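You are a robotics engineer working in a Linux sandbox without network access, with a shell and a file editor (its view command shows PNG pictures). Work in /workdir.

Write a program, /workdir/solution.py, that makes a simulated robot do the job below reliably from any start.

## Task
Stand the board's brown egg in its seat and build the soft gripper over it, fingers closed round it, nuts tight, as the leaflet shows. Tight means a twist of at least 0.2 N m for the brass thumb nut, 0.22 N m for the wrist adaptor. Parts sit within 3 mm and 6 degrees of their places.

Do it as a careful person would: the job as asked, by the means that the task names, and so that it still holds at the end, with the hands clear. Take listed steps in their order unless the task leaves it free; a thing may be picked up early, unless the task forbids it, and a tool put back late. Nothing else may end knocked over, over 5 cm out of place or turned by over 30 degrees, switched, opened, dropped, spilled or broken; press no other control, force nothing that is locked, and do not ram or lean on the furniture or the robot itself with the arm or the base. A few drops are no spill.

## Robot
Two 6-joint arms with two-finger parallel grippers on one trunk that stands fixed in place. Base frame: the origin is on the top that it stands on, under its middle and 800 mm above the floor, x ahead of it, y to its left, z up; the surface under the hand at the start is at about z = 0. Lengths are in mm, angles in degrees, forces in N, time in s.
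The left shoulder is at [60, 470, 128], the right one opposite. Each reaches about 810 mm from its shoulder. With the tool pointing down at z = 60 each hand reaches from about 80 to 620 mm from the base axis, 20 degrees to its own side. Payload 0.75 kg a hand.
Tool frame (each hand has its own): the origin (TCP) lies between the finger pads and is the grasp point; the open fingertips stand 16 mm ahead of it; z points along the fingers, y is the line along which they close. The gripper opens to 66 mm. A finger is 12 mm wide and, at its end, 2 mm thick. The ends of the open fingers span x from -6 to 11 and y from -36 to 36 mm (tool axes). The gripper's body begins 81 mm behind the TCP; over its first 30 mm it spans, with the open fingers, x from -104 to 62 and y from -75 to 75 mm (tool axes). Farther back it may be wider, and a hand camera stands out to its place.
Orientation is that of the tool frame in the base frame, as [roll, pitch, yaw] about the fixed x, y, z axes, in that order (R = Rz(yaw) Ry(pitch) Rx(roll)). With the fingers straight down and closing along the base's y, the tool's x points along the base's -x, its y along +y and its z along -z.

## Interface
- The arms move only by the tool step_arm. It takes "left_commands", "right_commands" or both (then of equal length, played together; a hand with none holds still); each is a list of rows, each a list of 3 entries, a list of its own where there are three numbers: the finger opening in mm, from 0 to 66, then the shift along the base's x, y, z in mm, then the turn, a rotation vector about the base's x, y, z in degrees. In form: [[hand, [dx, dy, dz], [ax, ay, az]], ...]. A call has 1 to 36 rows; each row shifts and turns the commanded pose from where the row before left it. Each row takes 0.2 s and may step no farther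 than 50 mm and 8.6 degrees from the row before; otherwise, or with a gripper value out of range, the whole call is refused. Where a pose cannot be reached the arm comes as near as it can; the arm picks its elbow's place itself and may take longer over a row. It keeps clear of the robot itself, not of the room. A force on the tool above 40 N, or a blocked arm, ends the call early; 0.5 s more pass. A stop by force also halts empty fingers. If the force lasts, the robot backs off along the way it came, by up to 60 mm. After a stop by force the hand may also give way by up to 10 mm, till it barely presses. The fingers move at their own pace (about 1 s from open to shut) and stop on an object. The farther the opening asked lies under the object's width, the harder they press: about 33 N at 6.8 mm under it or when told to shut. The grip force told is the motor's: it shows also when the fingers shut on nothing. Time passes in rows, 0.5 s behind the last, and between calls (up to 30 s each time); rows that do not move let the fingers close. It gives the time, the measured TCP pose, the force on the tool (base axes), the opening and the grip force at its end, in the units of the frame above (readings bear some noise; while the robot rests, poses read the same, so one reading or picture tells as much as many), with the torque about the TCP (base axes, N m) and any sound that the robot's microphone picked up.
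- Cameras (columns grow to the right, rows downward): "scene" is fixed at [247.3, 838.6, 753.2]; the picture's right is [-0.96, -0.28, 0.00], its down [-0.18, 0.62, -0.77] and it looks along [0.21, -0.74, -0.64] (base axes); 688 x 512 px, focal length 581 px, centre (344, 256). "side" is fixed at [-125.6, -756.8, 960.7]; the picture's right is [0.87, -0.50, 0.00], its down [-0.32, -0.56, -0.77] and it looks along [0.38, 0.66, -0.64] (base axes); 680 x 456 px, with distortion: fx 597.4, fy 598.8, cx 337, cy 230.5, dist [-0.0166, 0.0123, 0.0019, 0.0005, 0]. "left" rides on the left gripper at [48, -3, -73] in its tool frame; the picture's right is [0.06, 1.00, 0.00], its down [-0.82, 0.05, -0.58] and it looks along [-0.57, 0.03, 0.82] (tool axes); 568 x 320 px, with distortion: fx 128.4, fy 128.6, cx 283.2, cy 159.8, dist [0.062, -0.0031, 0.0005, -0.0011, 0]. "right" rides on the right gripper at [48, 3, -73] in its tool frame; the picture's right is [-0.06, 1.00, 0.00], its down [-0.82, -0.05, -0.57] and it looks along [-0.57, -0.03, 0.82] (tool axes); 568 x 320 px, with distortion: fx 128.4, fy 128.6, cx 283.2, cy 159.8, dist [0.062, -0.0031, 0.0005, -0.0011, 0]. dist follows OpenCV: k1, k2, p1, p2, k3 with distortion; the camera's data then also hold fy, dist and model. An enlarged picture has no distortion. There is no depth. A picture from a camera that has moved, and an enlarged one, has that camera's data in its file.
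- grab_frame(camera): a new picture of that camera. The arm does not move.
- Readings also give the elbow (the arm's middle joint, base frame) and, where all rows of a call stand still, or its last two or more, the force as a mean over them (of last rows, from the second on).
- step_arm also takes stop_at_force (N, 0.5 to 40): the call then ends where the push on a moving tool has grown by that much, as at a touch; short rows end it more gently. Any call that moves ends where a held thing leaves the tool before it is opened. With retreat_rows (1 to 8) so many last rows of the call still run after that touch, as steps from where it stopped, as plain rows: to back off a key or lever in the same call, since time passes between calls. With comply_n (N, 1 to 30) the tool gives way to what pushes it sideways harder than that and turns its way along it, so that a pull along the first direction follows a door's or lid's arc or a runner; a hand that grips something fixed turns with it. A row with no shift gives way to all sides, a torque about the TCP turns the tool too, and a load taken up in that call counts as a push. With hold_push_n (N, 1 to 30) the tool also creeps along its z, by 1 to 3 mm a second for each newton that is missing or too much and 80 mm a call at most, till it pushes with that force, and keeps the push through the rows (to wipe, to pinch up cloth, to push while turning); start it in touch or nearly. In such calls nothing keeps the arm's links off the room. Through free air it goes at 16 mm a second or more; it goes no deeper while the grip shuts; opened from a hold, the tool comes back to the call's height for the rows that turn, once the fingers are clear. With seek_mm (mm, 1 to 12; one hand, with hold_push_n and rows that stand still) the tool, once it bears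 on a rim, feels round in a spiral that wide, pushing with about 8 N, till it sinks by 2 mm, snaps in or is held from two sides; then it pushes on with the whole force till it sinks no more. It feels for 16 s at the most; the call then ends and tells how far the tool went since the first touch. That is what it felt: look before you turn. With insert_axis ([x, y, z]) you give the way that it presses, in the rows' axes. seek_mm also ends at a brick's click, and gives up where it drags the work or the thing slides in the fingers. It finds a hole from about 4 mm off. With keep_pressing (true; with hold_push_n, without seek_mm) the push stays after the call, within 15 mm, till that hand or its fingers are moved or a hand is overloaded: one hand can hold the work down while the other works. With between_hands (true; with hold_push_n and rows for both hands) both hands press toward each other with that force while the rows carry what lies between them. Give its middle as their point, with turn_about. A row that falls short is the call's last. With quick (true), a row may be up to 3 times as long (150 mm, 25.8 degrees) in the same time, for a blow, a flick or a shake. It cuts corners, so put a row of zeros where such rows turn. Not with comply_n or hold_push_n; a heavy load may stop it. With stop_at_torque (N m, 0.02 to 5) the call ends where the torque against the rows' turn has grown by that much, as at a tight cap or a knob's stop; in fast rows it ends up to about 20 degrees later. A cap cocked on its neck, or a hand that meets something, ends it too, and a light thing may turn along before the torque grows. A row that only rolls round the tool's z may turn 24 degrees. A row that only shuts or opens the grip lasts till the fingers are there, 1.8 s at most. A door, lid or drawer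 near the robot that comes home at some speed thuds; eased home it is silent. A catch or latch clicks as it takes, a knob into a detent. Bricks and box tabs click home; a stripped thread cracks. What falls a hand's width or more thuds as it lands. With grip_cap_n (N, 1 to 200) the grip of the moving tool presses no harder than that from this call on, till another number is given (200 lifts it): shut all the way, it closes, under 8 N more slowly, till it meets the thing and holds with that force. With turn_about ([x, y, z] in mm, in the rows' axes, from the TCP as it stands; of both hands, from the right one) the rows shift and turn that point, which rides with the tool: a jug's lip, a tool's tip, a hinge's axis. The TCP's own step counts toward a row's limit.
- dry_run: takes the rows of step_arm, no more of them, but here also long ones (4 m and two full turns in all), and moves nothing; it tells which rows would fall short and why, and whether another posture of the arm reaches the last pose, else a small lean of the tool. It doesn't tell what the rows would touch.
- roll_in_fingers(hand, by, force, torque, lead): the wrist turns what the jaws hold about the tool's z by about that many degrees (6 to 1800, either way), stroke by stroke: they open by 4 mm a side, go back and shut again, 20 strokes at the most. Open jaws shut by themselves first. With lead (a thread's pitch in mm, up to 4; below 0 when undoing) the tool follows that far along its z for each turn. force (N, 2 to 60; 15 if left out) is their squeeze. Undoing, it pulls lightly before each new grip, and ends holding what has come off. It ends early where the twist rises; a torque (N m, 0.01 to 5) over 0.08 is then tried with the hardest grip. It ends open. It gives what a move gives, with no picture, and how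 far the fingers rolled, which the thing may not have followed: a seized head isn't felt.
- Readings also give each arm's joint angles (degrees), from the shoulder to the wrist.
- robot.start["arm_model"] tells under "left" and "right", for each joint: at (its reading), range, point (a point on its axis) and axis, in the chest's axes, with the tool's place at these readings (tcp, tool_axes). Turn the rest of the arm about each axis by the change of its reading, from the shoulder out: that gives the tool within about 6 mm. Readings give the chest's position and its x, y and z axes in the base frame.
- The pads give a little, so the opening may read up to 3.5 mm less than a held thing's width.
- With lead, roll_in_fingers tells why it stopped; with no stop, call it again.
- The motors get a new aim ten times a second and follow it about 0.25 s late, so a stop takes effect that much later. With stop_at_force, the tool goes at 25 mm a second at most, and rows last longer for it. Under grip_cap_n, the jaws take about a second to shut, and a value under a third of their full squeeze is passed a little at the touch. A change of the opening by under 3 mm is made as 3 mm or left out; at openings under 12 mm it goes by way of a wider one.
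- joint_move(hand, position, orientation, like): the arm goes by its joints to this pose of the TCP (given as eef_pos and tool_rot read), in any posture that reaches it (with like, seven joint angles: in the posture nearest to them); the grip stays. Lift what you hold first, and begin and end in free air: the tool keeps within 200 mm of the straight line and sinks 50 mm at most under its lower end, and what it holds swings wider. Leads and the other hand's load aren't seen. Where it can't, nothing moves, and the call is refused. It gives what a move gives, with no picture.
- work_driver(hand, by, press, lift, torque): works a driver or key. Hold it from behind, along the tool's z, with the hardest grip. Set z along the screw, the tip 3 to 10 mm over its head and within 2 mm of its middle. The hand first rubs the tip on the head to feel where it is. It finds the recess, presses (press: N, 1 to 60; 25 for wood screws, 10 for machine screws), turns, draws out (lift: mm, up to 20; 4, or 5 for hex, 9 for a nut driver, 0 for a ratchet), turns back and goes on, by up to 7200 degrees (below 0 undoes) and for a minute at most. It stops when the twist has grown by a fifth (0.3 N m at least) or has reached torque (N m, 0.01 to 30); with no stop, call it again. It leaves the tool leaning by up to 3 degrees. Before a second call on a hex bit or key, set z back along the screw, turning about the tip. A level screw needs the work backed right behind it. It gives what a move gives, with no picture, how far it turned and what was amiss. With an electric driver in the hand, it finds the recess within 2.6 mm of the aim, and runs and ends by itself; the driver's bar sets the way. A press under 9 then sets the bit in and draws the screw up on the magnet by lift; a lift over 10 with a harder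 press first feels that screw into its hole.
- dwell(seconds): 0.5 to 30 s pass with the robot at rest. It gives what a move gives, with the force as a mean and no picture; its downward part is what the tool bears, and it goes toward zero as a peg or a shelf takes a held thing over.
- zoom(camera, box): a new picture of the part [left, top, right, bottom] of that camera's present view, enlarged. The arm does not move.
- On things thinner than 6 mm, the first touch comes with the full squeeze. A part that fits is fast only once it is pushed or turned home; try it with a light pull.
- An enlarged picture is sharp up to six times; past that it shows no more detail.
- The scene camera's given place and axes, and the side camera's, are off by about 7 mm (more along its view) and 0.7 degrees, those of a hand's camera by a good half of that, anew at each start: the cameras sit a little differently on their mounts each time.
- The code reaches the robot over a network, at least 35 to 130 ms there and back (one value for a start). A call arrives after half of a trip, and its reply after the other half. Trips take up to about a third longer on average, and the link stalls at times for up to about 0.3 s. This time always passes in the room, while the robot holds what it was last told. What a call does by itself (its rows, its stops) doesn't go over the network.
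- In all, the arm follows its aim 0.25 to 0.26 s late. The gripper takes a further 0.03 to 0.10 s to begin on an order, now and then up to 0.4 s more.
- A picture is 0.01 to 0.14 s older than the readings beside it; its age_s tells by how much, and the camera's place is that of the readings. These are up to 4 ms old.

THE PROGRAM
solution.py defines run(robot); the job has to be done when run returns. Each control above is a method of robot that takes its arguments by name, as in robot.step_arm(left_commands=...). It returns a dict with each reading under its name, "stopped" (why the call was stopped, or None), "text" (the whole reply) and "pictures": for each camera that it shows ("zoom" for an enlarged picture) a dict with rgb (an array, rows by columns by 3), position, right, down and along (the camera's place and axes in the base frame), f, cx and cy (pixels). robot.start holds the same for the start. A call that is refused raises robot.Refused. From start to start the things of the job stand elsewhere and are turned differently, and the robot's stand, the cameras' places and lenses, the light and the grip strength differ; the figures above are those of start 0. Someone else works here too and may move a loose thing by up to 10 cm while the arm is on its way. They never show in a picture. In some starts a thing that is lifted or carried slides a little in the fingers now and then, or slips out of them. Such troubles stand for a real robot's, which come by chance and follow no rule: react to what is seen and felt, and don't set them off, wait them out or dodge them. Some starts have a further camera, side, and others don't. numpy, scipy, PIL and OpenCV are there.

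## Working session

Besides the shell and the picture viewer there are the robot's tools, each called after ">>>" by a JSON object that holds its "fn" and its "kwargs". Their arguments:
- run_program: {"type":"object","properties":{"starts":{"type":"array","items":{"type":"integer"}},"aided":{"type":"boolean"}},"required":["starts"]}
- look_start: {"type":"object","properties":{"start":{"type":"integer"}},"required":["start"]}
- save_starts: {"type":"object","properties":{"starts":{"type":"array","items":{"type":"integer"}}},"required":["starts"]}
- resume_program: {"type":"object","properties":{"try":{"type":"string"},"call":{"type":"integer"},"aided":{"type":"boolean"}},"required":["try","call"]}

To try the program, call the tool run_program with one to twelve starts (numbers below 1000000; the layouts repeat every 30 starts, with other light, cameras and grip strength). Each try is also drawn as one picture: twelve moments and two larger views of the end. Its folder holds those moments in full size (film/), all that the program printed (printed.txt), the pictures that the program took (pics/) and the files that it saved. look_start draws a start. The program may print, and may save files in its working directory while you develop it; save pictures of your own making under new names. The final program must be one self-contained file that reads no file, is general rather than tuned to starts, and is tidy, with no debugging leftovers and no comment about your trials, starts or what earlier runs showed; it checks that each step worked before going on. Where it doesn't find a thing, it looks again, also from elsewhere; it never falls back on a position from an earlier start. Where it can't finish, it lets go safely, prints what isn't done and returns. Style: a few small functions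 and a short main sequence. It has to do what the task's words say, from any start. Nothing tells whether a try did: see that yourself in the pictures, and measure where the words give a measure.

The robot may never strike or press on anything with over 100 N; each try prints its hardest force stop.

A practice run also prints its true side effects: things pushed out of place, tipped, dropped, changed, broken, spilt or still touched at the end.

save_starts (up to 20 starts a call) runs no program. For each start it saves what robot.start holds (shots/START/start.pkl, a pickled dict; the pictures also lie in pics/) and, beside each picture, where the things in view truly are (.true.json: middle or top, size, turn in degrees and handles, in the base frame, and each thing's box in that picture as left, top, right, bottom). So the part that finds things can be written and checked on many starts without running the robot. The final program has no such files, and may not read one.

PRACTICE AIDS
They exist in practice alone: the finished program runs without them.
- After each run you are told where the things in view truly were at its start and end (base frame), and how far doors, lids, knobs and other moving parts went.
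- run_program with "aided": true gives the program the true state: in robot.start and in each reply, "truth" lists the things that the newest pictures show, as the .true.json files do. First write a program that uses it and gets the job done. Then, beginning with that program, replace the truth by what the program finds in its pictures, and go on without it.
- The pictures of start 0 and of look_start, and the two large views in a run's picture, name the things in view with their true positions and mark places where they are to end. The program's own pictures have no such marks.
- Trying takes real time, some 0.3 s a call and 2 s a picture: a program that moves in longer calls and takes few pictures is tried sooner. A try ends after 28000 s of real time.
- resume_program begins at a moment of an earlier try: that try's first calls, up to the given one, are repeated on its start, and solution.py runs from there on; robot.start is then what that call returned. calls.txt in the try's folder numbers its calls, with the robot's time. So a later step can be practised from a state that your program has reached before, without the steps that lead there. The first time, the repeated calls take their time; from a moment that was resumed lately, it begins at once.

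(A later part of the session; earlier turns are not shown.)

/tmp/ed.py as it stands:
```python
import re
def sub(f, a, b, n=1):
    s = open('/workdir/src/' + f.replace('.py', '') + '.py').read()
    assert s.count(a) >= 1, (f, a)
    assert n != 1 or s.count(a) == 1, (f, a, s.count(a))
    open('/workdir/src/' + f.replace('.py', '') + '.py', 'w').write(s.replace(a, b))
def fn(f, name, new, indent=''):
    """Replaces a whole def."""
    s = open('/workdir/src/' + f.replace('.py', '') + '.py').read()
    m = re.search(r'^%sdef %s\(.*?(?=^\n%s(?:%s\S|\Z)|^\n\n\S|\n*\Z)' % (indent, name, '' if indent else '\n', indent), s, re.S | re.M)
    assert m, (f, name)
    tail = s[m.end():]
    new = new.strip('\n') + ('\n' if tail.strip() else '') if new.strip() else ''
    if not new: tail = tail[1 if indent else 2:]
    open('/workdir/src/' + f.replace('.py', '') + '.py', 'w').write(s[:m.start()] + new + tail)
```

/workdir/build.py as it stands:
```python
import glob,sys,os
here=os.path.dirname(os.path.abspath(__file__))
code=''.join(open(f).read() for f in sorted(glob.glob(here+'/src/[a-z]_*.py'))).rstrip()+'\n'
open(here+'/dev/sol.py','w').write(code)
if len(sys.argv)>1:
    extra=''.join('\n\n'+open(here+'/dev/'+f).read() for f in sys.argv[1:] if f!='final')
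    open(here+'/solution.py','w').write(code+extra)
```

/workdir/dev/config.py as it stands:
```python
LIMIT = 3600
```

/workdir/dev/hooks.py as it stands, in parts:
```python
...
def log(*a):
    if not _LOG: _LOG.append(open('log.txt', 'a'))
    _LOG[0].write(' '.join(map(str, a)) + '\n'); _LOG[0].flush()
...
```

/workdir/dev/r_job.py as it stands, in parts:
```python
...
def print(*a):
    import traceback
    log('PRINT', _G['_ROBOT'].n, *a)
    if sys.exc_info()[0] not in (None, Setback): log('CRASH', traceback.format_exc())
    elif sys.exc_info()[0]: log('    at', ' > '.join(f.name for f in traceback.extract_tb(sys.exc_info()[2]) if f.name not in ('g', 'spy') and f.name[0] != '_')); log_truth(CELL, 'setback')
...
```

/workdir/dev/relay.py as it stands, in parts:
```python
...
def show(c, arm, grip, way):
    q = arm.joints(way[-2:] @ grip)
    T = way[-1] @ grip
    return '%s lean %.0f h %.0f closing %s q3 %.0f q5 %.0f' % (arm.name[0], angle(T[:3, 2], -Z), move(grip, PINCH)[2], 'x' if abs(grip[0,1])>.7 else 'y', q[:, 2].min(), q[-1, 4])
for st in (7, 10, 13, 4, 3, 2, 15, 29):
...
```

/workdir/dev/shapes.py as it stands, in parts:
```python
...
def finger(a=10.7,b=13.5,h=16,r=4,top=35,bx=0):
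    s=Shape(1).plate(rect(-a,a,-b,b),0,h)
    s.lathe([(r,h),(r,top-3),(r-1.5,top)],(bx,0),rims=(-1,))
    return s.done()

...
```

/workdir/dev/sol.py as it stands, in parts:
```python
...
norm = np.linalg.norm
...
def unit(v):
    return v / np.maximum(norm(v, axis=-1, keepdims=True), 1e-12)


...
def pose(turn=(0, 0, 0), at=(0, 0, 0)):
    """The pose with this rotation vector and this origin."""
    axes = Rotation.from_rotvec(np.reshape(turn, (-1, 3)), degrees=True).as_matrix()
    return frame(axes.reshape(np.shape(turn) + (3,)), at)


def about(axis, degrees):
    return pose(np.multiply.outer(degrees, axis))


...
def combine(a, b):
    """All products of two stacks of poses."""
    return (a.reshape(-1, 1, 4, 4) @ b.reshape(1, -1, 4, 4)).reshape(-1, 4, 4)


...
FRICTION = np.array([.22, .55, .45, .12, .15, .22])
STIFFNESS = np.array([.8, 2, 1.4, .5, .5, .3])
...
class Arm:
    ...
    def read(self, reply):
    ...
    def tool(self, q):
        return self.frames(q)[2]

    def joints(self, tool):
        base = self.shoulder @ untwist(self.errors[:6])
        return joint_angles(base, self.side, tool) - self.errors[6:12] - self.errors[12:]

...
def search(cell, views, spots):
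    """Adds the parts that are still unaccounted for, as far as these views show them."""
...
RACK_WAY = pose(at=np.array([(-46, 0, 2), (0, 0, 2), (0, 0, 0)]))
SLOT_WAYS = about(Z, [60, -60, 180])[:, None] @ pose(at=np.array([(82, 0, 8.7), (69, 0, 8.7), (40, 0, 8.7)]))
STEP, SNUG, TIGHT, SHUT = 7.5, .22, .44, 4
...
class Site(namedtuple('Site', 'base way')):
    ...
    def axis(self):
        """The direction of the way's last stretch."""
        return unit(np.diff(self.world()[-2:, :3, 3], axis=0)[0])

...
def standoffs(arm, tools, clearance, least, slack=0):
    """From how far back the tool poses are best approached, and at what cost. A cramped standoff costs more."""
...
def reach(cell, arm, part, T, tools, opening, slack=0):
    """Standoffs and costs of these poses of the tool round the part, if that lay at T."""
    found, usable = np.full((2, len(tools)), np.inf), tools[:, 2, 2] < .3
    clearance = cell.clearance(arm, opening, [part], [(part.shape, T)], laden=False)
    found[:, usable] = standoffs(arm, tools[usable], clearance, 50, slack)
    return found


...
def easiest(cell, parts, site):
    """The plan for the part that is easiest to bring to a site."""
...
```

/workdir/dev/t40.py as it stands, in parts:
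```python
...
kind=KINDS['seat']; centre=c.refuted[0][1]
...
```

```bash
cd /workdir/runs; for d in 056_* ; do echo "== $d"; sed -n '/^FIT finger 1/,/^FIT finger 2/p' $d/log.txt | grep -E "^(easiest|pick|slide|PRINT|put_down|    pinch|    enter)" | cut -c1-200 | head -14; done
```

```text
== 056_start210
easiest calls 891-891 t 1118 cpu 0.7 finger [ 100. -144.  130.] tilt 0 left theta 50 tilt 50 rest None
easiest calls 891-891 t 1118 cpu 0.2 finger [ 100. -144.  130.] tilt 0 left theta 50 tilt 50 rest None
    pinch 902-904 [-0.5 -0.6 -0.7 -1.1 -0.4  1.1] w 13.8 q [ 42.7  43.   49.8  40.8  57.5 -62.3]
pick finger calls 891-904 t 1130 cpu 0.9 back 50 width 13.8 off [-0.5  0.3 -0.7  1.1  1.1  0.4]
    enter True -0.0,-0.3,0.6|-2  0.9,-1.2,1.7|-3  1.7,0.3,-0.7|-5  -1.1,1.0,-1.0|-2  0.1,0.1,-0.1|-2  0.2,-0.3,0.4|-1  -0.7,-0.1,0.5|0  -2.3,-0.3,-0.4|-2  -4.2,0.0,-0.2|-1  -4.5,-0.1,-0.0|-2  -6.5,-0.
slide calls 923-979 t 1183 cpu 6.7 
== 056_start211
easiest calls 912-912 t 1203 cpu 0.6 finger [ 100. -144.  130.] tilt 0 right theta 30 tilt 30 rest None
easiest calls 912-912 t 1203 cpu 0.2 finger [ 100. -144.  130.] tilt 0 right theta 30 tilt 30 rest None
    pinch 923-926 [ 1.1 -1.1 -0.6  0.1 -1.4 -0.1] w 17.7 q [ 46.3  17.2  83.9 -22.4  60.1  55.9]
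pick finger calls 912-926 t 1220 cpu 0.9 back 50 width 17.7 off [ 0.2  0.  -0.9 -0.   1.4 -0.1]
    enter False -1.6,-0.7,-0.8|-7  -1.9,-0.6,-0.7|-11  -1.9,-0.8,-0.6|-7  -2.2,-1.0,-0.6|-10  -2.2,-0.6,-0.5|-5  -2.2,-0.4,-0.3|-6  -2.2,-0.2,-0.0|-7  -2.1,-0.0,0.0|-7  -2.1,-0.0,0.2|-7  -2.2,0.0,0.3|
    enter False -0.3,-0.4,2.0|-20  0.3,-0.7,2.4|-17  1.2,-0.5,1.1|-9  0.9,-0.5,-0.8|-8  0.0,-0.2,-1.6|-16  -0.9,-0.2,0.2|-21  -0.8,-0.1,0.4|-20  -1.3,-0.1,-3.3|-1  0.4,0.2,-3.9|2  -0.5,0.7,-1.1|4  -0.
    enter False -0.9,0.3,-0.2|-14  -1.0,0.3,-0.1|-3  -1.3,0.3,-0.3|-5  -1.7,0.2,-0.3|-5  -1.7,0.2,-0.2|-7  -1.8,0.3,-0.2|-6  -1.8,0.3,-0.2|-7  -1.9,0.3,-0.1|-6  -1.9,0.3,0.0|-7  -2.0,0.2,0.0|-2  -2.0,
    enter True -0.6,0.3,0.2|-10  -1.2,0.4,-0.3|-12  -1.5,0.7,-0.6|-4  -2.3,0.7,-0.9|-4  -2.3,0.7,-0.8|-3  -2.5,0.8,-0.7|-2  -3.3,0.3,-1.0|-1  -5.3,-0.6,-0.8|-8  -6.4,-1.6,-1.0|-10  -6.4,-3.7,-0.5|-1  
slide calls 946-1198 t 1447 cpu 47.9 
== 056_start212
easiest calls 946-946 t 1185 cpu 0.7 finger [ 100. -144.  130.] tilt 0 right theta 30 tilt 30 rest None
easiest calls 946-946 t 1185 cpu 0.2 finger [ 100. -144.  130.] tilt 0 right theta 30 tilt 30 rest None
    pinch 957-961 [-0.2  0.9 -0.1  0.3 -0.2 -0.1] w 17.8 q [ 44.3  10.5  94.3 -27.5  53.   57.8]
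pick finger calls 946-961 t 1202 cpu 0.9 back 50 width 17.8 off [-0.3  0.1  0.1  0.2  0.2 -0.2]
    enter False -0.3,-0.2,0.2|-1  -0.3,-0.1,0.3|-1  -0.4,-0.1,0.4|-0  -0.4,-0.1,0.5|-0  -1.6,0.2,-0.1|-6  -2.0,0.3,-0.2|-10  -2.0,0.5,0.0|-6  -2.0,0.5,0.1|-6  -2.0,1.0,0.0|-9  -1.9,1.1,0.2|-8  -1.3,0.
    enter True -1.7,0.3,-0.3|-7  -2.1,1.0,-0.5|-6  -3.4,1.4,-1.1|-11  -4.1,1.4,-1.1|-9  -5.6,1.1,-1.1|-9  -6.2,-0.1,-1.1|-7  -7.2,-0.5,-1.1|-5
slide calls 990-1094 t 1305 cpu 21.6 
== 056_start214
easiest calls 991-991 t 1271 cpu 1.7 finger [ 100. -144.  130.] tilt 0 right theta 40 tilt 40 rest None
easiest calls 991-991 t 1271 cpu 0.6 finger [ 100. -144.  130.] tilt 0 right theta 40 tilt 40 rest None
    pinch 1002-1003 [-0.4 -1.6 -2.9 -0.   0.3  0.5] w 4.2 q [ 46.6  14.5  87.9 -29.5  58.7  61.4]
pick finger calls 991-1003 t 1288 cpu 1.2 back 50 width 4.2 off [-2.   0.  -2.1  0.3 -0.3  0.4]
    enter False 0.6,0.5,0.5|0  0.7,0.5,0.7|-3  0.6,0.8,-5.5|2  -0.9,0.2,-1.0|3  -1.3,-0.2,-1.2|-4  -1.1,-0.2,-1.2|-5  -1.2,-0.2,-1.0|-4  -1.2,-0.1,-0.9|-3  -1.4,-0.2,-0.7|1  -1.8,0.0,-0.7|-2  -1.9,0.1
    enter False 0.6,-1.2,3.0|-59  0.0,-1.3,11.6|-101  -0.3,-1.2,8.5|-91  -0.3,-1.3,8.5|-93  -0.2,-1.2,8.5|-103  -0.2,-1.2,8.5|-103  -0.2,-1.2,8.5|-103  -0.2,-1.2,8.5|-102  -0.1,-1.3,-9.5|-69  0.5,-1.3
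    enter False 0.8,-1.1,1.0|-63  2.9,-1.3,0.6|-54  2.8,-1.2,0.5|-52  2.8,-1.2,0.4|-62  2.7,-1.1,0.5|-63  2.7,-1.1,0.5|-64  2.7,-1.0,0.5|-60  2.7,-1.0,0.6|-63  2.7,-1.0,0.6|-64  2.6,-0.9,0.6|-62  2.6,
    enter False 4.8,-1.4,5.8|-86  5.6,-1.5,-2.7|-93  4.0,-1.7,-12.1|-79  2.8,-1.5,-15.0|-62  1.5,-1.6,-8.0|-75  1.0,-1.3,-8.5|-66  1.0,-1.3,-8.3|-68  1.0,-1.3,-8.2|-72  1.1,-1.3,-8.0|-62  1.2,-1.2,-7.
slide calls 1022-1328 SETBACK the right hand met something
PRINT 1328 Once more: the right hand met something.
put_down calls 1341-1346 SETBACK the right hand met something
PRINT 1346 Once more: the right hand met something.
PRINT 1354 Once more: the right hand met something.
PRINT 1367 Once more: the right hand met something.
== 056_start215
easiest calls 1124-1124 t 1454 cpu 0.7 finger [ 100. -144.  130.] tilt 0 right theta 30 tilt 30 rest None
easiest calls 1124-1124 t 1454 cpu 0.2 finger [ 100. -144.  130.] tilt 0 right theta 30 tilt 30 rest None
    pinch 1135-1140 [ 1.1  1.1  0.3  0.7 -0.3  0.3] w 17.9 q [ 48.   17.2  84.7 -28.5  59.   61.1]
pick finger calls 1124-1140 t 1472 cpu 1.0 back 50 width 17.9 off [ 1.   0.2 -0.2  0.7  0.3 -0.1]
    enter False -0.6,0.6,-0.1|2  -0.7,0.5,-0.0|-1  -0.7,0.4,0.2|-0  -0.8,0.5,0.3|-2  -2.7,0.4,-1.6|3  -1.0,-0.5,-0.7|1  -1.0,-1.0,-0.6|-9  -1.5,-1.3,-0.6|-10  -2.2,-1.2,-1.3|4  -2.3,-1.2,-1.2|7  -2.4,
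slide calls 1160-1220 t 1534 cpu 7.2 
== 056_start218
easiest calls 858-858 t 1117 cpu 0.7 finger [ 100. -200.  130.] tilt 0 left theta 60 tilt 60 rest None
easiest calls 858-858 t 1117 cpu 0.2 finger [ 100. -200.  130.] tilt 0 left theta 60 tilt 60 rest None
    pinch 870-876 [ 0.7 -0.9  1.4  1.1  1.1 -1.4] w 13.8 q [ 53.4  56.   30.2  38.1  52.2 -50. ]
pick finger calls 858-876 t 1141 cpu 0.9 back 50 width 13.8 off [ 2.  -0.5 -0.3 -1.8 -1.1  0.2]
    enter True -1.2,0.0,0.1|-3  -0.9,-0.2,0.2|-2  -0.7,-0.3,0.3|-1  -1.7,0.2,-0.4|-2  -1.5,0.8,-1.5|0  -1.7,0.2,-1.4|-2  -1.6,-0.2,-1.4|-2  -1.0,-0.9,-0.3|-5  -1.5,-0.2,-0.6|-4  -2.8,0.3,-0.1|-4  -3.6
slide calls 896-948 t 1196 cpu 8.0 
== 056_start220
easiest calls 749-749 t 1000 cpu 0.8 finger [ 100. -144.  130.] tilt 0 left theta 40 tilt 40 rest None
easiest calls 749-749 t 1000 cpu 0.2 finger [ 100. -144.  130.] tilt 0 left theta 40 tilt 40 rest None
    pinch 760-766 [-1.   0.6  0.1 -0.2 -1.4  0.2] w 14.1 q [ 48.1  34.9  58.6  28.9  57.3 -51.9]
pick finger calls 749-766 t 1018 cpu 0.8 back 50 width 14.1 off [-0.4  0.4  0.5  1.2  0.2 -0.7]
    enter True -1.4,-0.1,0.4|-3  -2.8,0.4,-0.2|-1  -3.4,0.2,-0.0|-2  -4.5,-0.1,-0.6|-1  -6.7,-0.6,0.1|-4  -8.8,0.1,0.2|-2
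slide calls 786-820 t 1056 cpu 6.2 
== 056_start222
easiest calls 880-880 t 1163 cpu 1.7 finger [ 100. -144.  130.] tilt 0 right theta 50 tilt 50 rest None
easiest calls 880-880 t 1163 cpu 0.6 finger [ 100. -144.  130.] tilt 0 right theta 50 tilt 50 rest None
    pinch 891-896 [ 0.9  0.1  1.1  0.3 -0.5  0.2] w 4.1 q [ 57.5  18.8  86.3 -51.3  53.4  75.5]
pick finger calls 880-896 t 1180 cpu 1.0 back 50 width 4.1 off [ 1.2  0.1  0.3  0.3  0.5 -0.1]
    enter False 1.2,0.8,1.1|-6  -0.7,1.1,-0.7|-12  -0.7,-0.1,-0.6|-8  -1.3,-1.0,-1.1|-11  -1.4,-1.0,-1.2|-6  -1.5,-2.0,-1.0|-9  -1.1,-0.8,-0.9|-10  -1.1,-0.4,-0.8|-7  -1.1,-0.3,-0.8|-7  -1.1,-0.2,-0.7
    enter True -4.5,2.8,14.2|-61  -4.4,3.4,7.0|-67  -3.3,3.6,-13.1|-17  -4.7,2.3,4.0|-65  -3.6,2.3,-6.0|-40  -3.5,2.3,-6.0|-48  -3.4,2.3,-5.9|-43  -3.1,2.2,-11.5|-36  -4.0,2.0,-6.4|-53  -4.7,2.0,0.8|-
slide calls 919-1090 t 1344 cpu 39.7 
== 056_start225
easiest calls 970-970 t 1238 cpu 1.8 finger [ 100. -144.  130.] tilt 0 right theta 50 tilt 50 rest None
easiest calls 970-970 t 1238 cpu 0.5 finger [ 100. -144.  130.] tilt 0 right theta 50 tilt 50 rest None
    pinch 981-982 [ 1.3 -0.6  1.7 -0.9  0.6 -1.5] w 4.0 q [ 56.3  21.3  82.1 -49.5  58.3  75.9]
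pick finger calls 970-982 t 1253 cpu 1.0 back 50 width 4.0 off [ 2.4 -0.4 -0.1 -1.7 -0.6 -0.2]
    enter False -0.5,0.4,0.4|-15  -1.6,0.4,-1.9|-7  -2.3,0.3,-1.7|-20  -2.3,0.4,-1.6|-21  0.2,0.7,1.3|-10  0.5,-0.2,1.2|-7  0.4,-0.3,-1.2|-4  -0.8,-0.4,-2.5|-20  -0.8,-0.6,-0.7|-21  -0.7,0.0,-0.6|-12 
    enter False 2.2,0.5,6.0|-63  0.7,0.6,4.2|-71  0.9,0.7,-6.9|-76  0.0,0.8,-5.6|-65  -1.4,1.0,-2.2|-71  -1.3,1.1,-2.1|-67  -1.9,1.0,-5.1|-72  -3.0,0.7,-3.2|-72  -2.3,2.1,-7.1|-48  -2.2,2.1,-7.2|-47  
    enter False 8.6,-1.5,15.2|-40  6.6,-1.8,9.1|-115  6.8,-2.1,10.7|-101  8.4,-1.6,-0.1|-76  4.2,-1.4,6.4|-99  4.5,-1.5,7.3|-91  6.0,-1.2,2.4|-90  5.0,-1.2,-5.2|-49  4.8,-1.2,-5.3|-55  4.9,-1.2,-5.2|-
    enter False 10.7,0.1,3.1|-54  10.2,-0.6,0.9|-49  7.6,-0.2,-0.7|-66  6.8,-0.6,3.3|-94  5.5,-0.1,-4.4|-141  5.7,-0.2,-4.0|-140  5.7,-0.3,-3.9|-141  5.6,-0.3,-3.8|-140  5.6,-0.6,-3.8|-140  5.9,-0.6,-
    enter False 7.0,-1.4,11.3|-49  5.5,-1.2,8.8|-53  3.1,-1.2,7.4|-68  3.0,-1.0,-0.3|-60  2.6,-1.2,4.7|-71  2.6,-1.2,4.8|-72  2.6,-1.2,5.0|-64  2.7,-1.2,5.0|-66  1.9,-1.1,3.1|-64  1.4,-1.0,3.9|-70  1.
slide calls 1005-1428 SETBACK the right hand met something
PRINT 1428 Once more: the right hand met something.
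put_down calls 1441-1449 SETBACK the right arm met something
PRINT 1449 Once more: the right arm met something.
put_down calls 1462-1464 SETBACK the right arm met something
== 056_start234
easiest calls 962-962 t 1265 cpu 1.5 finger [ 100. -144.  130.] tilt 0 right theta 50 tilt 50 rest None
easiest calls 962-962 t 1265 cpu 0.5 finger [ 100. -144.  130.] tilt 0 right theta 50 tilt 50 rest None
    pinch 973-977 [-0.2  0.5 -0.2  0.   0.1 -1.1] w 4.1 q [ 56.5  20.3  83.7 -50.   56.2  77.4]
pick finger calls 962-977 t 1280 cpu 1.0 back 50 width 4.1 off [-0.2 -0.2 -0.  -0.8 -0.1 -0.7]
    enter False 0.2,-0.5,-0.7|-6  -0.2,-0.6,-1.1|-7  -0.7,-1.0,-1.1|-3  -0.7,-0.7,-1.1|-4  -1.0,-0.7,-1.3|-2  -1.5,-0.8,-1.6|-8  -1.6,-0.7,-1.5|-4  -1.5,-0.3,-1.6|-7  -1.7,-0.3,-1.4|-8  -1.9,-0.2,-1.3
    enter False 0.1,-1.0,-0.4|-16  -0.0,-1.0,-0.7|-10  -1.0,0.3,-1.4|-7  -1.3,0.4,-1.5|-4  -1.9,0.4,-1.6|-18  -1.6,0.4,0.7|-18  -1.5,0.4,1.0|-15  -0.2,0.6,-0.1|-4  -1.7,0.9,-2.2|-14  0.9,1.4,-1.1|-2  
slide calls 1000-1145 t 1404 cpu 25.0 
== 056_start236
easiest calls 934-934 t 1272 cpu 0.7 finger [ 100. -200.  130.] tilt 0 right theta 30 tilt 30 rest None
easiest calls 934-934 t 1272 cpu 0.2 finger [ 100. -200.  130.] tilt 0 right theta 30 tilt 30 rest None
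    pinch 945-947 [ 0.4 -0.3 -0.6  0.   0.1 -0.1] w 17.7 q [ 37.7   6.5  98.5 -22.6  51.5  51.7]
pick finger calls 934-947 t 1289 cpu 1.0 back 50 width 17.7 off [ 0.1 -0.  -0.7 -0.  -0.1 -0.1]
    enter False 0.0,0.2,-0.8|-10  -0.1,0.2,-0.6|-9  -0.4,0.3,-0.7|-9  -0.6,0.4,-0.6|-11  -1.5,-0.6,-0.4|-5  -1.6,-0.7,-0.2|-5  -1.5,-0.8,-0.1|-3  -1.8,0.3,-3.9|-1  -2.4,-0.0,-3.1|6  -3.2,0.8,5.1|-18  
slide calls 967-1041 t 1365 cpu 9.3 
== 056_start239
easiest calls 930-930 t 1170 cpu 0.7 finger [ 100. -144.  130.] tilt 0 left theta 40 tilt 40 rest None
easiest calls 930-930 t 1170 cpu 0.2 finger [ 100. -144.  130.] tilt 0 left theta 40 tilt 40 rest None
    pinch 942-946 [ 0.  -1.4  0.1  0.5  0.1 -0.8] w 13.8 q [ 50.7  50.4  29.8  25.6  71.9 -45.6]
pick finger calls 930-946 t 1192 cpu 1.4 back 50 width 13.8 off [ 1.3 -0.1 -0.9 -0.6 -0.5 -0.5]
    enter True -0.6,-0.4,0.5|-2  -2.3,0.1,1.0|-4  -2.5,-0.1,1.1|-5  -2.2,2.2,-0.7|-3  -3.1,-0.9,0.6|-8  -2.8,-1.0,0.5|-3  -3.2,-0.9,0.6|-4  -6.0,0.7,-0.2|-3  -8.4,0.1,0.5|-3
slide calls 966-1010 t 1238 cpu 8.0 
```

```bash
cd /workdir/runs; cat > /tmp/fs.py <<'E'
import glob, re
X310={3,8,10,16,20,27,28,29}
def org(l): return (310 if l in X310 else 360, 100 if l in (0,7,10) else 250 if l==13 else 0 if l in (1,3,4,5,9,17,20) else -50 if l in (2,19,21,22,23,25,26) else 50)
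res={}
for d in sorted(glob.glob('0[45]*_start*')):
    try: s=open(d+'/log.txt').read()
    except: continue
    st=int(d.split('start')[1])
    for k in (1,2,3):
        m=re.search(r'^FIT finger %d\n(.*?)(?=^FIT|\Z)'%k, s, re.S|re.M)
        if not m: continue
        t=m.group(1); e=re.findall(r'^easiest.* (left|right) theta (\d+)', t, re.M); sl=re.findall(r'^slide calls (\d+)-(\d+)( SETBACK)?', t, re.M); w=re.findall(r'^pick finger.*width ([\d.]+)', t, re.M)
        if not e or not sl: continue
        res.setdefault((k,org(st%30)),[]).append('%s:%s%s/w%.0f:%s%s'%(d[:3],e[-1][0][0],e[-1][1],float(w[-1]),'+'.join(str(int(b)-int(a))+('X' if x else '') for a,b,x in sl), '!'*len(re.findall('^PRINT',t,re.M))))
for k in sorted(res): print(k, ' '.join(res[k]))
E
python3 /tmp/fs.py
```

```text
(1, (310, 0)) 043:r30/w14:95 050:r30/w14:101 054:r30/w18:78
(1, (310, 50)) 041:r30/w14:54 043:r20/w14:34 047:r30/w14:30 050:r30/w14:58 050:r20/w14:124 054:l40/w14:40 056:l60/w14:52 056:l40/w14:44
(1, (310, 100)) 056:l40/w14:34
(1, (360, -50)) 043:r10/w18:65+5!! 043:r10/w18:54 047:r10/w18:57 047:r30/w14:37 047:l30/w18:60+50!! 050:r30/w14:179 050:r30/w14:49 050:r30/w14:43 054:r30/w18:58 054:r30/w18:125+30X+54!!! 056:r30/w18:104 056:r30/w18:74
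(1, (360, 0)) 041:r30/w14:40 043:r30/w14:35 043:r30/w14:37 047:r30/w18:46 047:r30/w14:44 050:r30/w14:311X! 054:r30/w18:67 054:r40/w4:140 054:r30/w18:68 056:r30/w18:252 056:r30/w18:306X+69!!!!! 056:r30/w18:60
(1, (360, 50)) 047:r20/w14:79 050:r40/w14:117 050:r20/w14:132 054:l60/w14:48 054:l30/w18:78+0+0+0!!!! 054:l60/w14:47 056:r50/w4:171 056:r50/w4:423X+50!!!! 056:r50/w4:145
(1, (360, 100)) 047:r40/w14:246 054:l40/w14:51 056:l50/w14:56
(1, (360, 250)) 041:l30/w14:98+44!!! 043:l10/w18:106 047:l20/w18:45 050:l20/w18:43 054:l20/w18:35
(2, (310, 0)) 043:r30/w18:64 050:r30/w18:145 054:r20/w18:47
(2, (310, 50)) 041:r40/w4:52X!!! 043:r40/w4:188X+124!! 047:l20/w18:79+10! 050:l30/w18:81+39! 050:l30/w4:142X!!!! 054:r20/w14:36 056:r50/w14:47!! 056:r40/w14:36
(2, (310, 100)) 056:r40/w14:35
(2, (360, -50)) 041:r20/w18:1X+76!!! 043:r30/w18:77 043:r30/w18:205 047:r30/w18:109 047:r30/w18:61 047:r30/w18:87X! 050:r30/w18:61 050:r30/w18:55 050:r30/w18:51 054:r30/w14:51 054:r20/w18:66 056:r30/w14:50 056:r40/w14:59
(2, (360, 0)) 041:r40/w4:28!!! 043:r40/w4:177 043:l40/w14:81+5! 047:r30/w18:60 047:r40/w4:39 054:r40/w14:64+0+0!!!! 054:r20/w14:45 054:r40/w14:36 056:r30/w14:32 056:r40/w14:65 056:r40/w14:47
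(2, (360, 50)) 050:r40/w4:64+88!!!!!!!!! 050:r50/w4:73 054:r40/w14:41 054:r40/w14:212 056:r40/w14:42 056:r40/w14:68 056:r40/w14:24
(2, (360, 100)) 041:l10/w4:102!!! 047:l40/w14:35 054:r40/w14:93 056:r40/w14:64
(2, (360, 250)) 043:l30/w18:31 047:l30/w18:62 050:l40/w14:35 054:l30/w14:43
(3, (310, 0)) 043:r10/w18:166! 050:r40/w14:78+5! 054:l40/w14:36+0!
(3, (310, 50)) 047:r30/w14:59 050:r30/w14:42 054:r30/w14:32 056:r30/w14:37
(3, (310, 100)) 056:r40/w14:69
(3, (360, -50)) 041:r0/w18:146 043:r10/w18:158 043:r0/w18:87 047:r30/w14:53 047:r40/w14:39 050:r30/w14:274X! 050:r30/w14:50 050:r30/w14:110 054:r20/w14:60 054:l70/w18:78 056:r30/w14:115 056:r20/w18:66
(3, (360, 0)) 041:r30/w14:156X+87!!! 043:r30/w14:53 043:r30/w14:47 047:r30/w14:283X! 047:r30/w14:33 054:r40/w14:40 054:r20/w14:50 056:r30/w14:52 056:r30/w14:52
(3, (360, 50)) 050:r30/w14:184 054:r20/w14:43 054:r20/w14:150 056:r20/w14:48 056:r30/w14:37!!! 056:r20/w14:69
(3, (360, 100)) 041:r40/w14:27!!! 047:r30/w14:124 054:r40/w14:38 056:r50/w14:78!
(3, (360, 250)) 043:l40/w14:46 047:l30/w14:45 050:l30/w14:47 054:l30/w14:39
```

```bash
cd /workdir; export OMP_NUM_THREADS=1; cat > /tmp/e2.py <<'E'
exec(open('/tmp/ed.py').read())
fn('e_arm', 'bearing', '''
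    def drag(self, q, axis):
        """The force that the joints' friction takes up when the tool moves along an axis."""
        return 1000 * np.radians(abs(self.joints(pose(at=axis) @ self.tool(q)) - q)) @ (FRICTION * STIFFNESS)

    def bearing(self, axis):
        """The force with which the tool bears on something along an axis."""
        return -self.force @ axis - self.drag(self.q, axis)
''', '    ')
fn('i_handling', 'way_costs', '''
def way_costs(cell, arm, part, way, grips, opening, slack=0, turns=None):
    """The costs of turns and grips for a part that is led along a way of poses, and taken or let go at the last.

    A long level stretch at the end calls for a light touch, which an arm lacks along its own length.
    """
    held = combine(part.kind.symmetry if turns is None else turns, grips)
    costs = reach(cell, arm, part, way[-1], way[-1] @ held, opening, slack)[1]
    clearance, stretch = cell.clearance(arm, part.kind.width, [part], laden=False), np.ptp(way[-2:, :2, 3], axis=0)
    for T in way[:-1]:
        costs[np.isfinite(costs)] += .5 * standoffs(arm, T @ held[np.isfinite(costs)], clearance, 0, slack)[1]
    if norm(stretch) > 20:
        drag = arm.drag(arm.joints(way[-2] @ held), unit((way[-1] - way[-2])[:3, 3]))
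        costs += np.clip(6 * (drag - 5.5), 0, 30)
    return costs.reshape(-1, len(grips))
''')
E
python3 /tmp/e2.py; python3 build.py; cd dev; sed -i "s/return '%s lean %.0f h %.0f closing %s q3 %.0f q5 %.0f' % (/return '%s lean %.0f h %.0f closing %s q3 %.0f q5 %.0f drag %.1f' % (/; s/q\[:, 2\].min(), q\[-1, 4\])/q[:, 2].min(), q[-1, 4], arm.drag(q[0], way[-1, :3, 0]))/" relay.py; python3 relay.py
```

```text
7 [360. 100.]
    cost 11 from [ 100. -144.] (l lean 40 h 8 closing x q3 42 q5 67 drag 11.2) to [20. 35.] (l lean 40 h 8 closing x q3 106 q5 41 drag 2.8)
    cost 9 from [ 100. -256.] (r lean 50 h 8 closing x q3 93 q5 61 drag 6.3) to [ 20. -35.] (r lean 50 h 8 closing x q3 69 q5 48 drag 4.9)
    cost 21 from [ 100. -200.] (r lean 10 h 6 closing x q3 49 q5 89 drag 9.6) to [  93. -256.] (r lean 10 h 6 closing x q3 48 q5 102 drag 9.6) || cost 9 from [  93. -256.] (r lean 40 h 5 closing x q3 89 q5 62 drag 6.3) to [-40.   0.] (r lean 40 h 5 closing x q3 58 q5 57 drag 4.7)
10 [310. 100.]
    cost 10 from [ 100. -144.] (l lean 40 h 8 closing x q3 60 q5 58 drag 6.9) to [20. 35.] (l lean 40 h 8 closing x q3 112 q5 43 drag 3.4)
    cost 9 from [ 100. -256.] (r lean 50 h 8 closing x q3 104 q5 57 drag 5.8) to [ 20. -35.] (r lean 50 h 8 closing x q3 74 q5 50 drag 5.2)
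    cost 18 from [ 100. -200.] (r lean 10 h 6 closing y q3 65 q5 82 drag 6.2) to [  93. -256.] (r lean 10 h 6 closing y q3 63 q5 97 drag 7.2) || cost 9 from [  93. -256.] (r lean 40 h 5 closing x q3 101 q5 58 drag 5.7) to [-40.   0.] (r lean 40 h 5 closing x q3 67 q5 52 drag 3.7)
13 [360. 250.]
    cost 9 from [ 100. -144.] (l lean 20 h 6 closing y q3 65 q5 74 drag 6.4) to [20. 35.] (l lean 20 h 6 closing y q3 93 q5 88 drag 1.4)
    cost 10 from [ 100. -200.] (l lean 30 h 5 closing y q3 58 q5 72 drag 6.2) to [ 20. -35.] (l lean 30 h 5 closing y q3 103 q5 54 drag 5.7)
    cost 11 from [ 100. -256.] (l lean 30 h 5 closing x q3 41 q5 76 drag 11.5) to [-40.   0.] (l lean 30 h 5 closing x q3 85 q5 107 drag 4.3)
4 [360.   0.]
    cost 21 from [ 100. -256.] (r lean 30 h 5 closing x q3 59 q5 106 drag 8.1) to [-40.   0.] (r lean 30 h 5 closing x q3 78 q5 62 drag 4.3) || cost 9 from [-40.   0.] (l lean 40 h 5 closing y q3 66 q5 78 drag 2.7) to [20. 35.] (l lean 40 h 5 closing y q3 60 q5 84 drag 1.5)
    cost 9 from [ 100. -144.] (r lean 40 h 8 closing x q3 85 q5 63 drag 6.5) to [ 20. -35.] (r lean 40 h 8 closing x q3 86 q5 48 drag 3.7)
    cost 17 from [ 100. -200.] (r lean 20 h 6 closing x q3 80 q5 74 drag 6.7) to [  93. -256.] (r lean 20 h 6 closing x q3 67 q5 98 drag 7.2) || cost 9 from [  93. -256.] (r lean 40 h 5 closing x q3 97 q5 69 drag 6.3) to [-40.   0.] (r lean 40 h 5 closing x q3 86 q5 51 drag 4.3)
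3 [310.   0.]
    cost 17 from [ 100. -256.] (r lean 20 h 6 closing y q3 72 q5 103 drag 7.3) to [-40.   0.] (r lean 20 h 6 closing y q3 57 q5 89 drag 2.6) || cost 9 from [-40.   0.] (l lean 40 h 5 closing y q3 70 q5 81 drag 1.9) to [20. 35.] (l lean 40 h 5 closing y q3 74 q5 77 drag 1.9)
    cost 9 from [ 100. -144.] (r lean 30 h 5 closing x q3 91 q5 63 drag 5.8) to [ 20. -35.] (r lean 30 h 5 closing x q3 83 q5 60 drag 4.1)
    cost 10 from [ 100. -200.] (r lean 20 h 6 closing y q3 62 q5 106 drag 8.1) to [-40.   0.] (r lean 20 h 6 closing y q3 57 q5 89 drag 2.6)
2 [360. -50.]
    cost 19 from [ 100. -200.] (r lean 10 h 6 closing y q3 65 q5 97 drag 8.1) to [-40.   0.] (r lean 10 h 6 closing y q3 61 q5 90 drag 4.1) || cost 10 from [-40.   0.] (l lean 50 h 5 closing y q3 53 q5 82 drag 2.6) to [20. 35.] (l lean 50 h 5 closing y q3 53 q5 82 drag 1.9)
    cost 9 from [ 100. -144.] (r lean 30 h 5 closing x q3 85 q5 68 drag 6.5) to [ 20. -35.] (r lean 30 h 5 closing x q3 88 q5 56 drag 3.1)
    cost 9 from [ 100. -256.] (r lean 30 h 5 closing x q3 71 q5 100 drag 7.1) to [-40.   0.] (r lean 30 h 5 closing x q3 87 q5 61 drag 4.4)
15 [360.  50.]
    cost 19 from [ 100. -144.] (l lean 60 h 8 closing x q3 51 q5 50 drag 9.1) to [20. 35.] (l lean 60 h 8 closing x q3 114 q5 28 drag 3.3)
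    cost 9 from [ 100. -200.] (r lean 40 h 8 closing x q3 86 q5 63 drag 6.5) to [ 20. -35.] (r lean 40 h 8 closing x q3 73 q5 53 drag 4.3)
    cost 15 from [ 100. -256.] (r lean 20 h 6 closing x q3 50 q5 106 drag 9.3) to [-40.   0.] (r lean 20 h 6 closing x q3 47 q5 82 drag 5.3)
29 [310.  50.]
    cost 11 from [ 100. -144.] (l lean 40 h 8 closing x q3 40 q5 64 drag 10.4) to [20. 35.] (l lean 40 h 8 closing x q3 103 q5 46 drag 3.8)
    cost 9 from [ 100. -200.] (r lean 40 h 8 closing x q3 98 q5 58 drag 5.8) to [ 20. -35.] (r lean 40 h 8 closing x q3 79 q5 54 drag 4.6)
    cost 11 from [ 100. -256.] (r lean 30 h 5 closing x q3 61 q5 109 drag 6.9) to [-40.   0.] (r lean 30 h 5 closing x q3 70 q5 62 drag 3.6)
```

```bash
cd /workdir; export OMP_NUM_THREADS=1; cat > /tmp/e3.py <<'E'
exec(open('/tmp/ed.py').read())
sub('i_handling', "np.clip(6 * (drag - 5.5), 0, 30)", "np.clip(5 * (drag - 5.7), 0, 30)")
sub('i_handling', "about(Z, [60, -60, 180])[:, None]", "about(Z, [60, 180, -60])[:, None]")
E
python3 /tmp/e3.py; python3 build.py; cd dev; python3 relay.py
```

```text
7 [360. 100.]
    cost 11 from [ 100. -144.] (l lean 40 h 8 closing x q3 42 q5 67 drag 11.2) to [20. 35.] (l lean 40 h 8 closing x q3 106 q5 41 drag 2.8)
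    cost 19 from [ 100. -256.] (r lean 0 h 6 closing y q3 57 q5 92 drag 8.3) to [  93. -256.] (r lean 0 h 6 closing y q3 56 q5 92 drag 8.3) || cost 9 from [  93. -256.] (r lean 40 h 5 closing x q3 89 q5 62 drag 6.3) to [-40.   0.] (r lean 40 h 5 closing x q3 58 q5 57 drag 4.7)
    cost 9 from [ 100. -200.] (r lean 50 h 8 closing x q3 86 q5 58 drag 6.4) to [ 20. -35.] (r lean 50 h 8 closing x q3 69 q5 48 drag 4.9)
10 [310. 100.]
    cost 10 from [ 100. -144.] (l lean 40 h 8 closing x q3 60 q5 58 drag 6.9) to [20. 35.] (l lean 40 h 8 closing x q3 112 q5 43 drag 3.4)
    cost 17 from [ 100. -256.] (r lean 10 h 6 closing y q3 79 q5 77 drag 5.6) to [  93. -256.] (r lean 10 h 6 closing y q3 63 q5 97 drag 7.2) || cost 9 from [  93. -256.] (r lean 40 h 5 closing x q3 101 q5 58 drag 5.7) to [-40.   0.] (r lean 40 h 5 closing x q3 67 q5 52 drag 3.7)
    cost 9 from [ 100. -200.] (r lean 40 h 8 closing x q3 91 q5 56 drag 5.8) to [ 20. -35.] (r lean 40 h 8 closing x q3 63 q5 60 drag 5.6)
13 [360. 250.]
    cost 9 from [ 100. -144.] (l lean 20 h 6 closing y q3 65 q5 74 drag 6.4) to [20. 35.] (l lean 20 h 6 closing y q3 93 q5 88 drag 1.4)
    cost 9 from [ 100. -200.] (l lean 30 h 5 closing x q3 60 q5 70 drag 7.8) to [-40.   0.] (l lean 30 h 5 closing x q3 85 q5 107 drag 4.3)
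    cost 18 from [ 100. -256.] (l lean 40 h 8 closing x q3 56 q5 63 drag 8.3) to [ 100. -144.] (l lean 40 h 8 closing x q3 80 q5 62 drag 6.6) || cost 9 from [ 100. -144.] (l lean 30 h 5 closing y q3 75 q5 64 drag 5.3) to [ 20. -35.] (l lean 30 h 5 closing y q3 103 q5 54 drag 5.7)
4 [360.   0.]
    cost 21 from [ 100. -256.] (r lean 30 h 5 closing x q3 59 q5 106 drag 8.1) to [-40.   0.] (r lean 30 h 5 closing x q3 78 q5 62 drag 4.3) || cost 9 from [-40.   0.] (l lean 40 h 5 closing y q3 66 q5 78 drag 2.7) to [20. 35.] (l lean 40 h 5 closing y q3 60 q5 84 drag 1.5)
    cost 17 from [ 100. -200.] (r lean 20 h 6 closing x q3 80 q5 74 drag 6.7) to [  93. -256.] (r lean 20 h 6 closing x q3 67 q5 98 drag 7.2) || cost 9 from [  93. -256.] (r lean 40 h 5 closing x q3 97 q5 69 drag 6.3) to [-40.   0.] (r lean 40 h 5 closing x q3 86 q5 51 drag 4.3)
    cost 9 from [ 100. -144.] (r lean 40 h 8 closing x q3 85 q5 63 drag 6.5) to [ 20. -35.] (r lean 40 h 8 closing x q3 86 q5 48 drag 3.7)
3 [310.   0.]
    cost 17 from [ 100. -256.] (r lean 20 h 6 closing y q3 72 q5 103 drag 7.3) to [-40.   0.] (r lean 20 h 6 closing y q3 57 q5 89 drag 2.6) || cost 9 from [-40.   0.] (l lean 40 h 5 closing y q3 70 q5 81 drag 1.9) to [20. 35.] (l lean 40 h 5 closing y q3 74 q5 77 drag 1.9)
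    cost 10 from [ 100. -200.] (r lean 20 h 6 closing y q3 62 q5 106 drag 8.1) to [-40.   0.] (r lean 20 h 6 closing y q3 57 q5 89 drag 2.6)
    cost 9 from [ 100. -144.] (r lean 30 h 5 closing x q3 91 q5 63 drag 5.8) to [ 20. -35.] (r lean 30 h 5 closing x q3 83 q5 60 drag 4.1)
2 [360. -50.]
    cost 19 from [ 100. -200.] (r lean 10 h 6 closing y q3 65 q5 97 drag 8.1) to [-40.   0.] (r lean 10 h 6 closing y q3 61 q5 90 drag 4.1) || cost 10 from [-40.   0.] (l lean 50 h 5 closing y q3 53 q5 82 drag 2.6) to [20. 35.] (l lean 50 h 5 closing y q3 53 q5 82 drag 1.9)
    cost 9 from [ 100. -256.] (r lean 30 h 5 closing x q3 71 q5 100 drag 7.1) to [-40.   0.] (r lean 30 h 5 closing x q3 87 q5 61 drag 4.4)
    cost 9 from [ 100. -144.] (r lean 30 h 5 closing x q3 85 q5 68 drag 6.5) to [ 20. -35.] (r lean 30 h 5 closing x q3 88 q5 56 drag 3.1)
15 [360.  50.]
    cost 19 from [ 100. -144.] (l lean 60 h 8 closing x q3 51 q5 50 drag 9.1) to [20. 35.] (l lean 60 h 8 closing x q3 114 q5 28 drag 3.3)
    cost 15 from [ 100. -256.] (r lean 20 h 6 closing x q3 50 q5 106 drag 9.3) to [-40.   0.] (r lean 20 h 6 closing x q3 47 q5 82 drag 5.3)
    cost 9 from [ 100. -200.] (r lean 40 h 8 closing x q3 86 q5 63 drag 6.5) to [ 20. -35.] (r lean 40 h 8 closing x q3 73 q5 53 drag 4.3)
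29 [310.  50.]
    cost 11 from [ 100. -144.] (l lean 40 h 8 closing x q3 40 q5 64 drag 10.4) to [20. 35.] (l lean 40 h 8 closing x q3 103 q5 46 drag 3.8)
    cost 11 from [ 100. -256.] (r lean 30 h 5 closing x q3 61 q5 109 drag 6.9) to [-40.   0.] (r lean 30 h 5 closing x q3 70 q5 62 drag 3.6)
    cost 9 from [ 100. -200.] (r lean 40 h 8 closing x q3 98 q5 58 drag 5.8) to [ 20. -35.] (r lean 40 h 8 closing x q3 79 q5 54 drag 4.6)
```

```bash
cd /workdir/runs; grep -h "^MEASURE" 056_*/log.txt | cut -c1-150; tail -60 056_start220/log.txt | grep -E "egg|MEASURE|EGG" | cut -c1-220; cat ../dev/r_job.py; ls 056_start220/*.pkl | tail -3
```

```text
MEASURE False sure True est 2.8 dir 152 true 3 doubt [0.5 0.6 0.1 1.1 1.  0.1] took 13
MEASURE False sure True est 4.3 dir -13 true 5 doubt [0.4 0.7 0.1 1.3 0.8 0.1] took 13
MEASURE True sure True est 12.9 dir 15 true 13 doubt [0.6 0.7 0.2 1.4 1.2 0.2] took 21
MEASURE False sure True est 0.8 dir -11 true 0 doubt [1.  0.9 0.2 1.8 1.9 0. ] took 28
MEASURE False sure True est 0.7 dir 176 true 1 doubt [0.9 0.8 0.2 1.7 1.9 0. ] took 0
MEASURE True sure True est 12.5 dir -152 true 12 doubt [0.5 1.1 0.1 2.3 0.9 0.4] took 12
MEASURE True sure True est 4.3 dir 166 true 3 doubt [0.5 0.8 0.1 1.5 1.  0.1] took 13
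MEASURE False sure True est 1.0 dir 145 true 1 doubt [0.5 1.1 0.1 2.3 0.9 0.1] took 26
MEASURE True sure True est 5.4 dir 63 true 6 doubt [0.5 0.5 0.1 1.  1.  0.1] took 17
MEASURE False sure True est 2.8 dir 100 true 4 doubt [0.6 0.5 0.1 1.1 1.1 0.1] took 13
MEASURE False sure True est 2.2 dir -96 true 2 doubt [0.5 0.7 0.1 1.3 1.  0. ] took 9
MEASURE True sure True est 10.7 dir -131 true 12 doubt [0.5 1.3 0.1 2.7 0.9 0.4] took 16
MEASURE True sure True est 4.6 dir -160 true 5 doubt [0.6 0.8 0.1 1.6 1.2 0.1] took 20
MEASURE False sure True est 2.5 dir -23 true 2 doubt [0.6 0.7 0.1 1.4 1.2 0. ] took 31
MEASURE False sure True est 0.9 dir -119 true 1 doubt [0.6 1.4 0.2 2.9 1.2 0. ] took 0
MEASURE False sure True est 0.8 dir 159 true 1 doubt [0.5 1.  0.2 2.  1.  0. ] took 6
MEASURE True sure True est 4.6 dir 116 true 12 doubt [0.6 1.9 0.3 3.8 1.1 0.1] took 10
MEASURE False sure True est 1.0 dir -37 true 2 doubt [0.6 1.7 0.2 3.7 1.1 0. ] took 19
MEASURE False sure True est 2.9 dir 166 true 3 doubt [0.6 0.5 0.1 1.  1.1 0. ] took 16
MEASURE True sure True est 11.0 dir 137 true 12 doubt [1.4 1.5 0.3 3.1 2.8 0.6] took 16
MEASURE False sure True est 1.4 dir 119 true 2 doubt [1.6 1.4 0.5 2.9 3.4 0.1] took 21
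MEASURE False sure True est 3.9 dir 122 true 4 doubt [0.4 0.6 0.1 1.1 0.9 0.1] took 13
MEASURE False sure True est 3.8 dir 140 true 4 doubt [0.5 0.5 0.1 0.9 1.1 0.1] took 11
MEASURE True sure True est 12.8 dir 168 true 12 doubt [0.5 0.9 0.2 1.8 0.9 0.3] took 13
MEASURE False sure True est 0.9 dir -16 true 2 doubt [0.8 1.  0.2 1.9 1.5 0. ] took 20
MEASURE False sure True est 3.0 dir -147 true 3 doubt [0.6 0.5 0.1 1.  1.3 0. ] took 8
MEASURE True sure True est 6.7 dir 160 true 6 doubt [0.6 0.6 0.2 1.2 1.1 0.1] took 20
MEASURE False sure True est 2.4 dir -68 true 2 doubt [0.7 0.7 0.2 1.3 1.3 0. ] took 27
MEASURE False sure True est 1.8 dir -108 true 2 doubt [0.9 0.8 0.2 1.6 1.7 0.1] took 0
MEASURE True sure True est 12.0 dir -117 true 13 doubt [0.6 0.8 0.1 1.6 1.1 0.2] took 10
MEASURE False sure True est 2.3 dir 1 true 3 doubt [1.2 0.9 0.1 1.8 2.6 0.1] took 29
   see 1783 left egg True score 0.82 seen 47 sur 2 step [ 0.3 -1.8 -0.3 -3.5 -0.7  0. ] doubt [0.7 1.9 0.4 3.8 1.3 0.1]
    endwise egg 4 2.8
MEASURE True sure True est 4.6 dir 116 true 12 doubt [0.6 1.9 0.3 3.8 1.1 0.1] took 10
   see 1787 left egg True score 0.87 seen 22 sur 1 step [ 0.1 -1.3  0.  -2.8 -0.4  0. ] doubt [0.6 1.9 0.3 3.8 1.1 0.1]
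   see 1797 left egg True score 0.86 seen 56 sur 5 step [ 0.4 -1.5 -0.5 -3.2 -1.   0. ] doubt [0.6 1.6 0.3 3.3 1.1 0.2]
   see 1802 left egg True score 0.88 seen 54 sur 2 step [ 0.1 -0.9 -0.4 -1.6 -0.3  0. ] doubt [0.5 1.2 0.3 2.4 0.9 0.2]
   EGG 1806 t 2067 step_arm tilt 11 [305.0, 89.0, 83.0] -75.0
pick egg calls 1783-1806 t 2067 cpu 0.9 back 130 width 40.3 off [-0.3 -0.3 -2.3 -0.9 -0.4  0.2]
   EGG 1809 t 2070 step_arm tilt 9 [305.0, 89.0, 83.0] -75.0
   EGG 1810 t 2070 step_arm tilt 6 [305.0, 90.0, 85.0] -75.0
   EGG 1811 t 2071 step_arm tilt 4 [305.0, 90.0, 85.0] -75.0
   EGG 1812 t 2072 step_arm tilt 2 [304.0, 90.0, 84.0] -76.0
stand_up egg calls 1783-1823 t 2081 cpu 1.1 
   see 1824 scene egg True score 0.89 seen 42 sur 0 step [0.2 0.6 0.  1.8 0.2 0. ] doubt [2.2 2.2 0.7 5.  5.  0.1]
   see 1825 side egg True score 0.89 seen 8 sur 0 step [-0.   0.1 -0.   0.1 -0.   0. ] doubt [1.4 2.  0.6 4.4 2.7 0.1]
   see 1840 left egg True score 0.82 seen 44 sur 1 step [-0.3  0.8 -0.2  1.9  0.7  0. ] doubt [1.2 1.9 0.5 4.3 2.5 0.1]
   see 1842 left egg True score 0.82 seen 44 sur 0 step [-0.1  1.  -0.1  2.2  0.3  0. ] doubt [0.8 1.8 0.2 3.9 1.5 0.1]
   see 1844 left egg True score 0.82 seen 44 sur 0 step [-0.1  1.1 -0.   2.4  0.3  0. ] doubt [0.6 1.7 0.2 3.8 1.2 0.1]
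    endwise egg 5 12.2
MEASURE False sure True est 1.0 dir -37 true 2 doubt [0.6 1.7 0.2 3.7 1.1 0. ] took 19
    TRUTH end seat [3, -1, 49] y-154 t0; egg [3, -1, 83] y-76 t2; palm [16, -1, 203] y-94 t0; finger [23, 30, 146] y57 t0; ring [25, 33, 203] y33 t0; finger [18, -33, 146] y-63 t0; ring [-38, 3, 203] y122 t0; finger [-35
    TRUTH end seat [3, -1, 49] y-154 t0; egg [3, -1, 83] y-76 t2; palm [16, -1, 203] y-94 t0; finger [23, 30, 146] y57 t0; ring [25, 33, 203] y33 t0; finger [18, -33, 146] y-63 t0; ring [-38, 3, 203] y122 t0; finger [-35
VERBOSE = 1; SKIP = (); LIMIT = 9999
START = int(''.join(ch for ch in os.getcwd().split('/')[-1].replace('mock', 'start').split('start')[-1].split('_')[0] if ch.isdigit()) or 0)
exec(open('/workdir/dev/config.py').read())
class TimeUp(BaseException): pass
_print = print
def print(*a):
    import traceback
    log('PRINT', _G['_ROBOT'].n, *a)
    if sys.exc_info()[0] not in (None, Setback): log('CRASH', traceback.format_exc())
    elif sys.exc_info()[0]: log('    at', ' > '.join(f.name for f in traceback.extract_tb(sys.exc_info()[2]) if f.name not in ('g', 'spy') and f.name[0] != '_')); log_truth(CELL, 'setback')
_fit2 = fit
def fit(cell, name, base, *a, **k):
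    if base is None: return
    try: return _fit2(cell, name, base, *a, **k)
    except Setback as e:
        log('FAILED', e); raise
_play = Arm.play
def _limited(s, *a, **k):
    if s.robot.time > _G.setdefault('T0', s.robot.time) + LIMIT: raise TimeUp
    r = _play(s, *a, **k)
    if r and 'seek_mm' not in k and 'stop_at_torque' not in k: log('   STOP', s.robot.n, r[:200])
    return r
Arm.play = _limited
def run(robot):
    try:
        c, _ = start(robot); build(c)
    except TimeUp: log('TIME UP')
    except Setback as e: log('ENDED', e)
    except Exception:
        import traceback; log('CRASH', traceback.format_exc())
    checkpoint(CELL); _G['LIMIT'] = 99999
    withdraw(CELL)
    for camera in CELL.fixed: CELL.snap(camera); log_truth(CELL, 'end')
056_start220/ck_749.pkl
056_start220/ck_834.pkl
056_start220/ck_913.pkl
```

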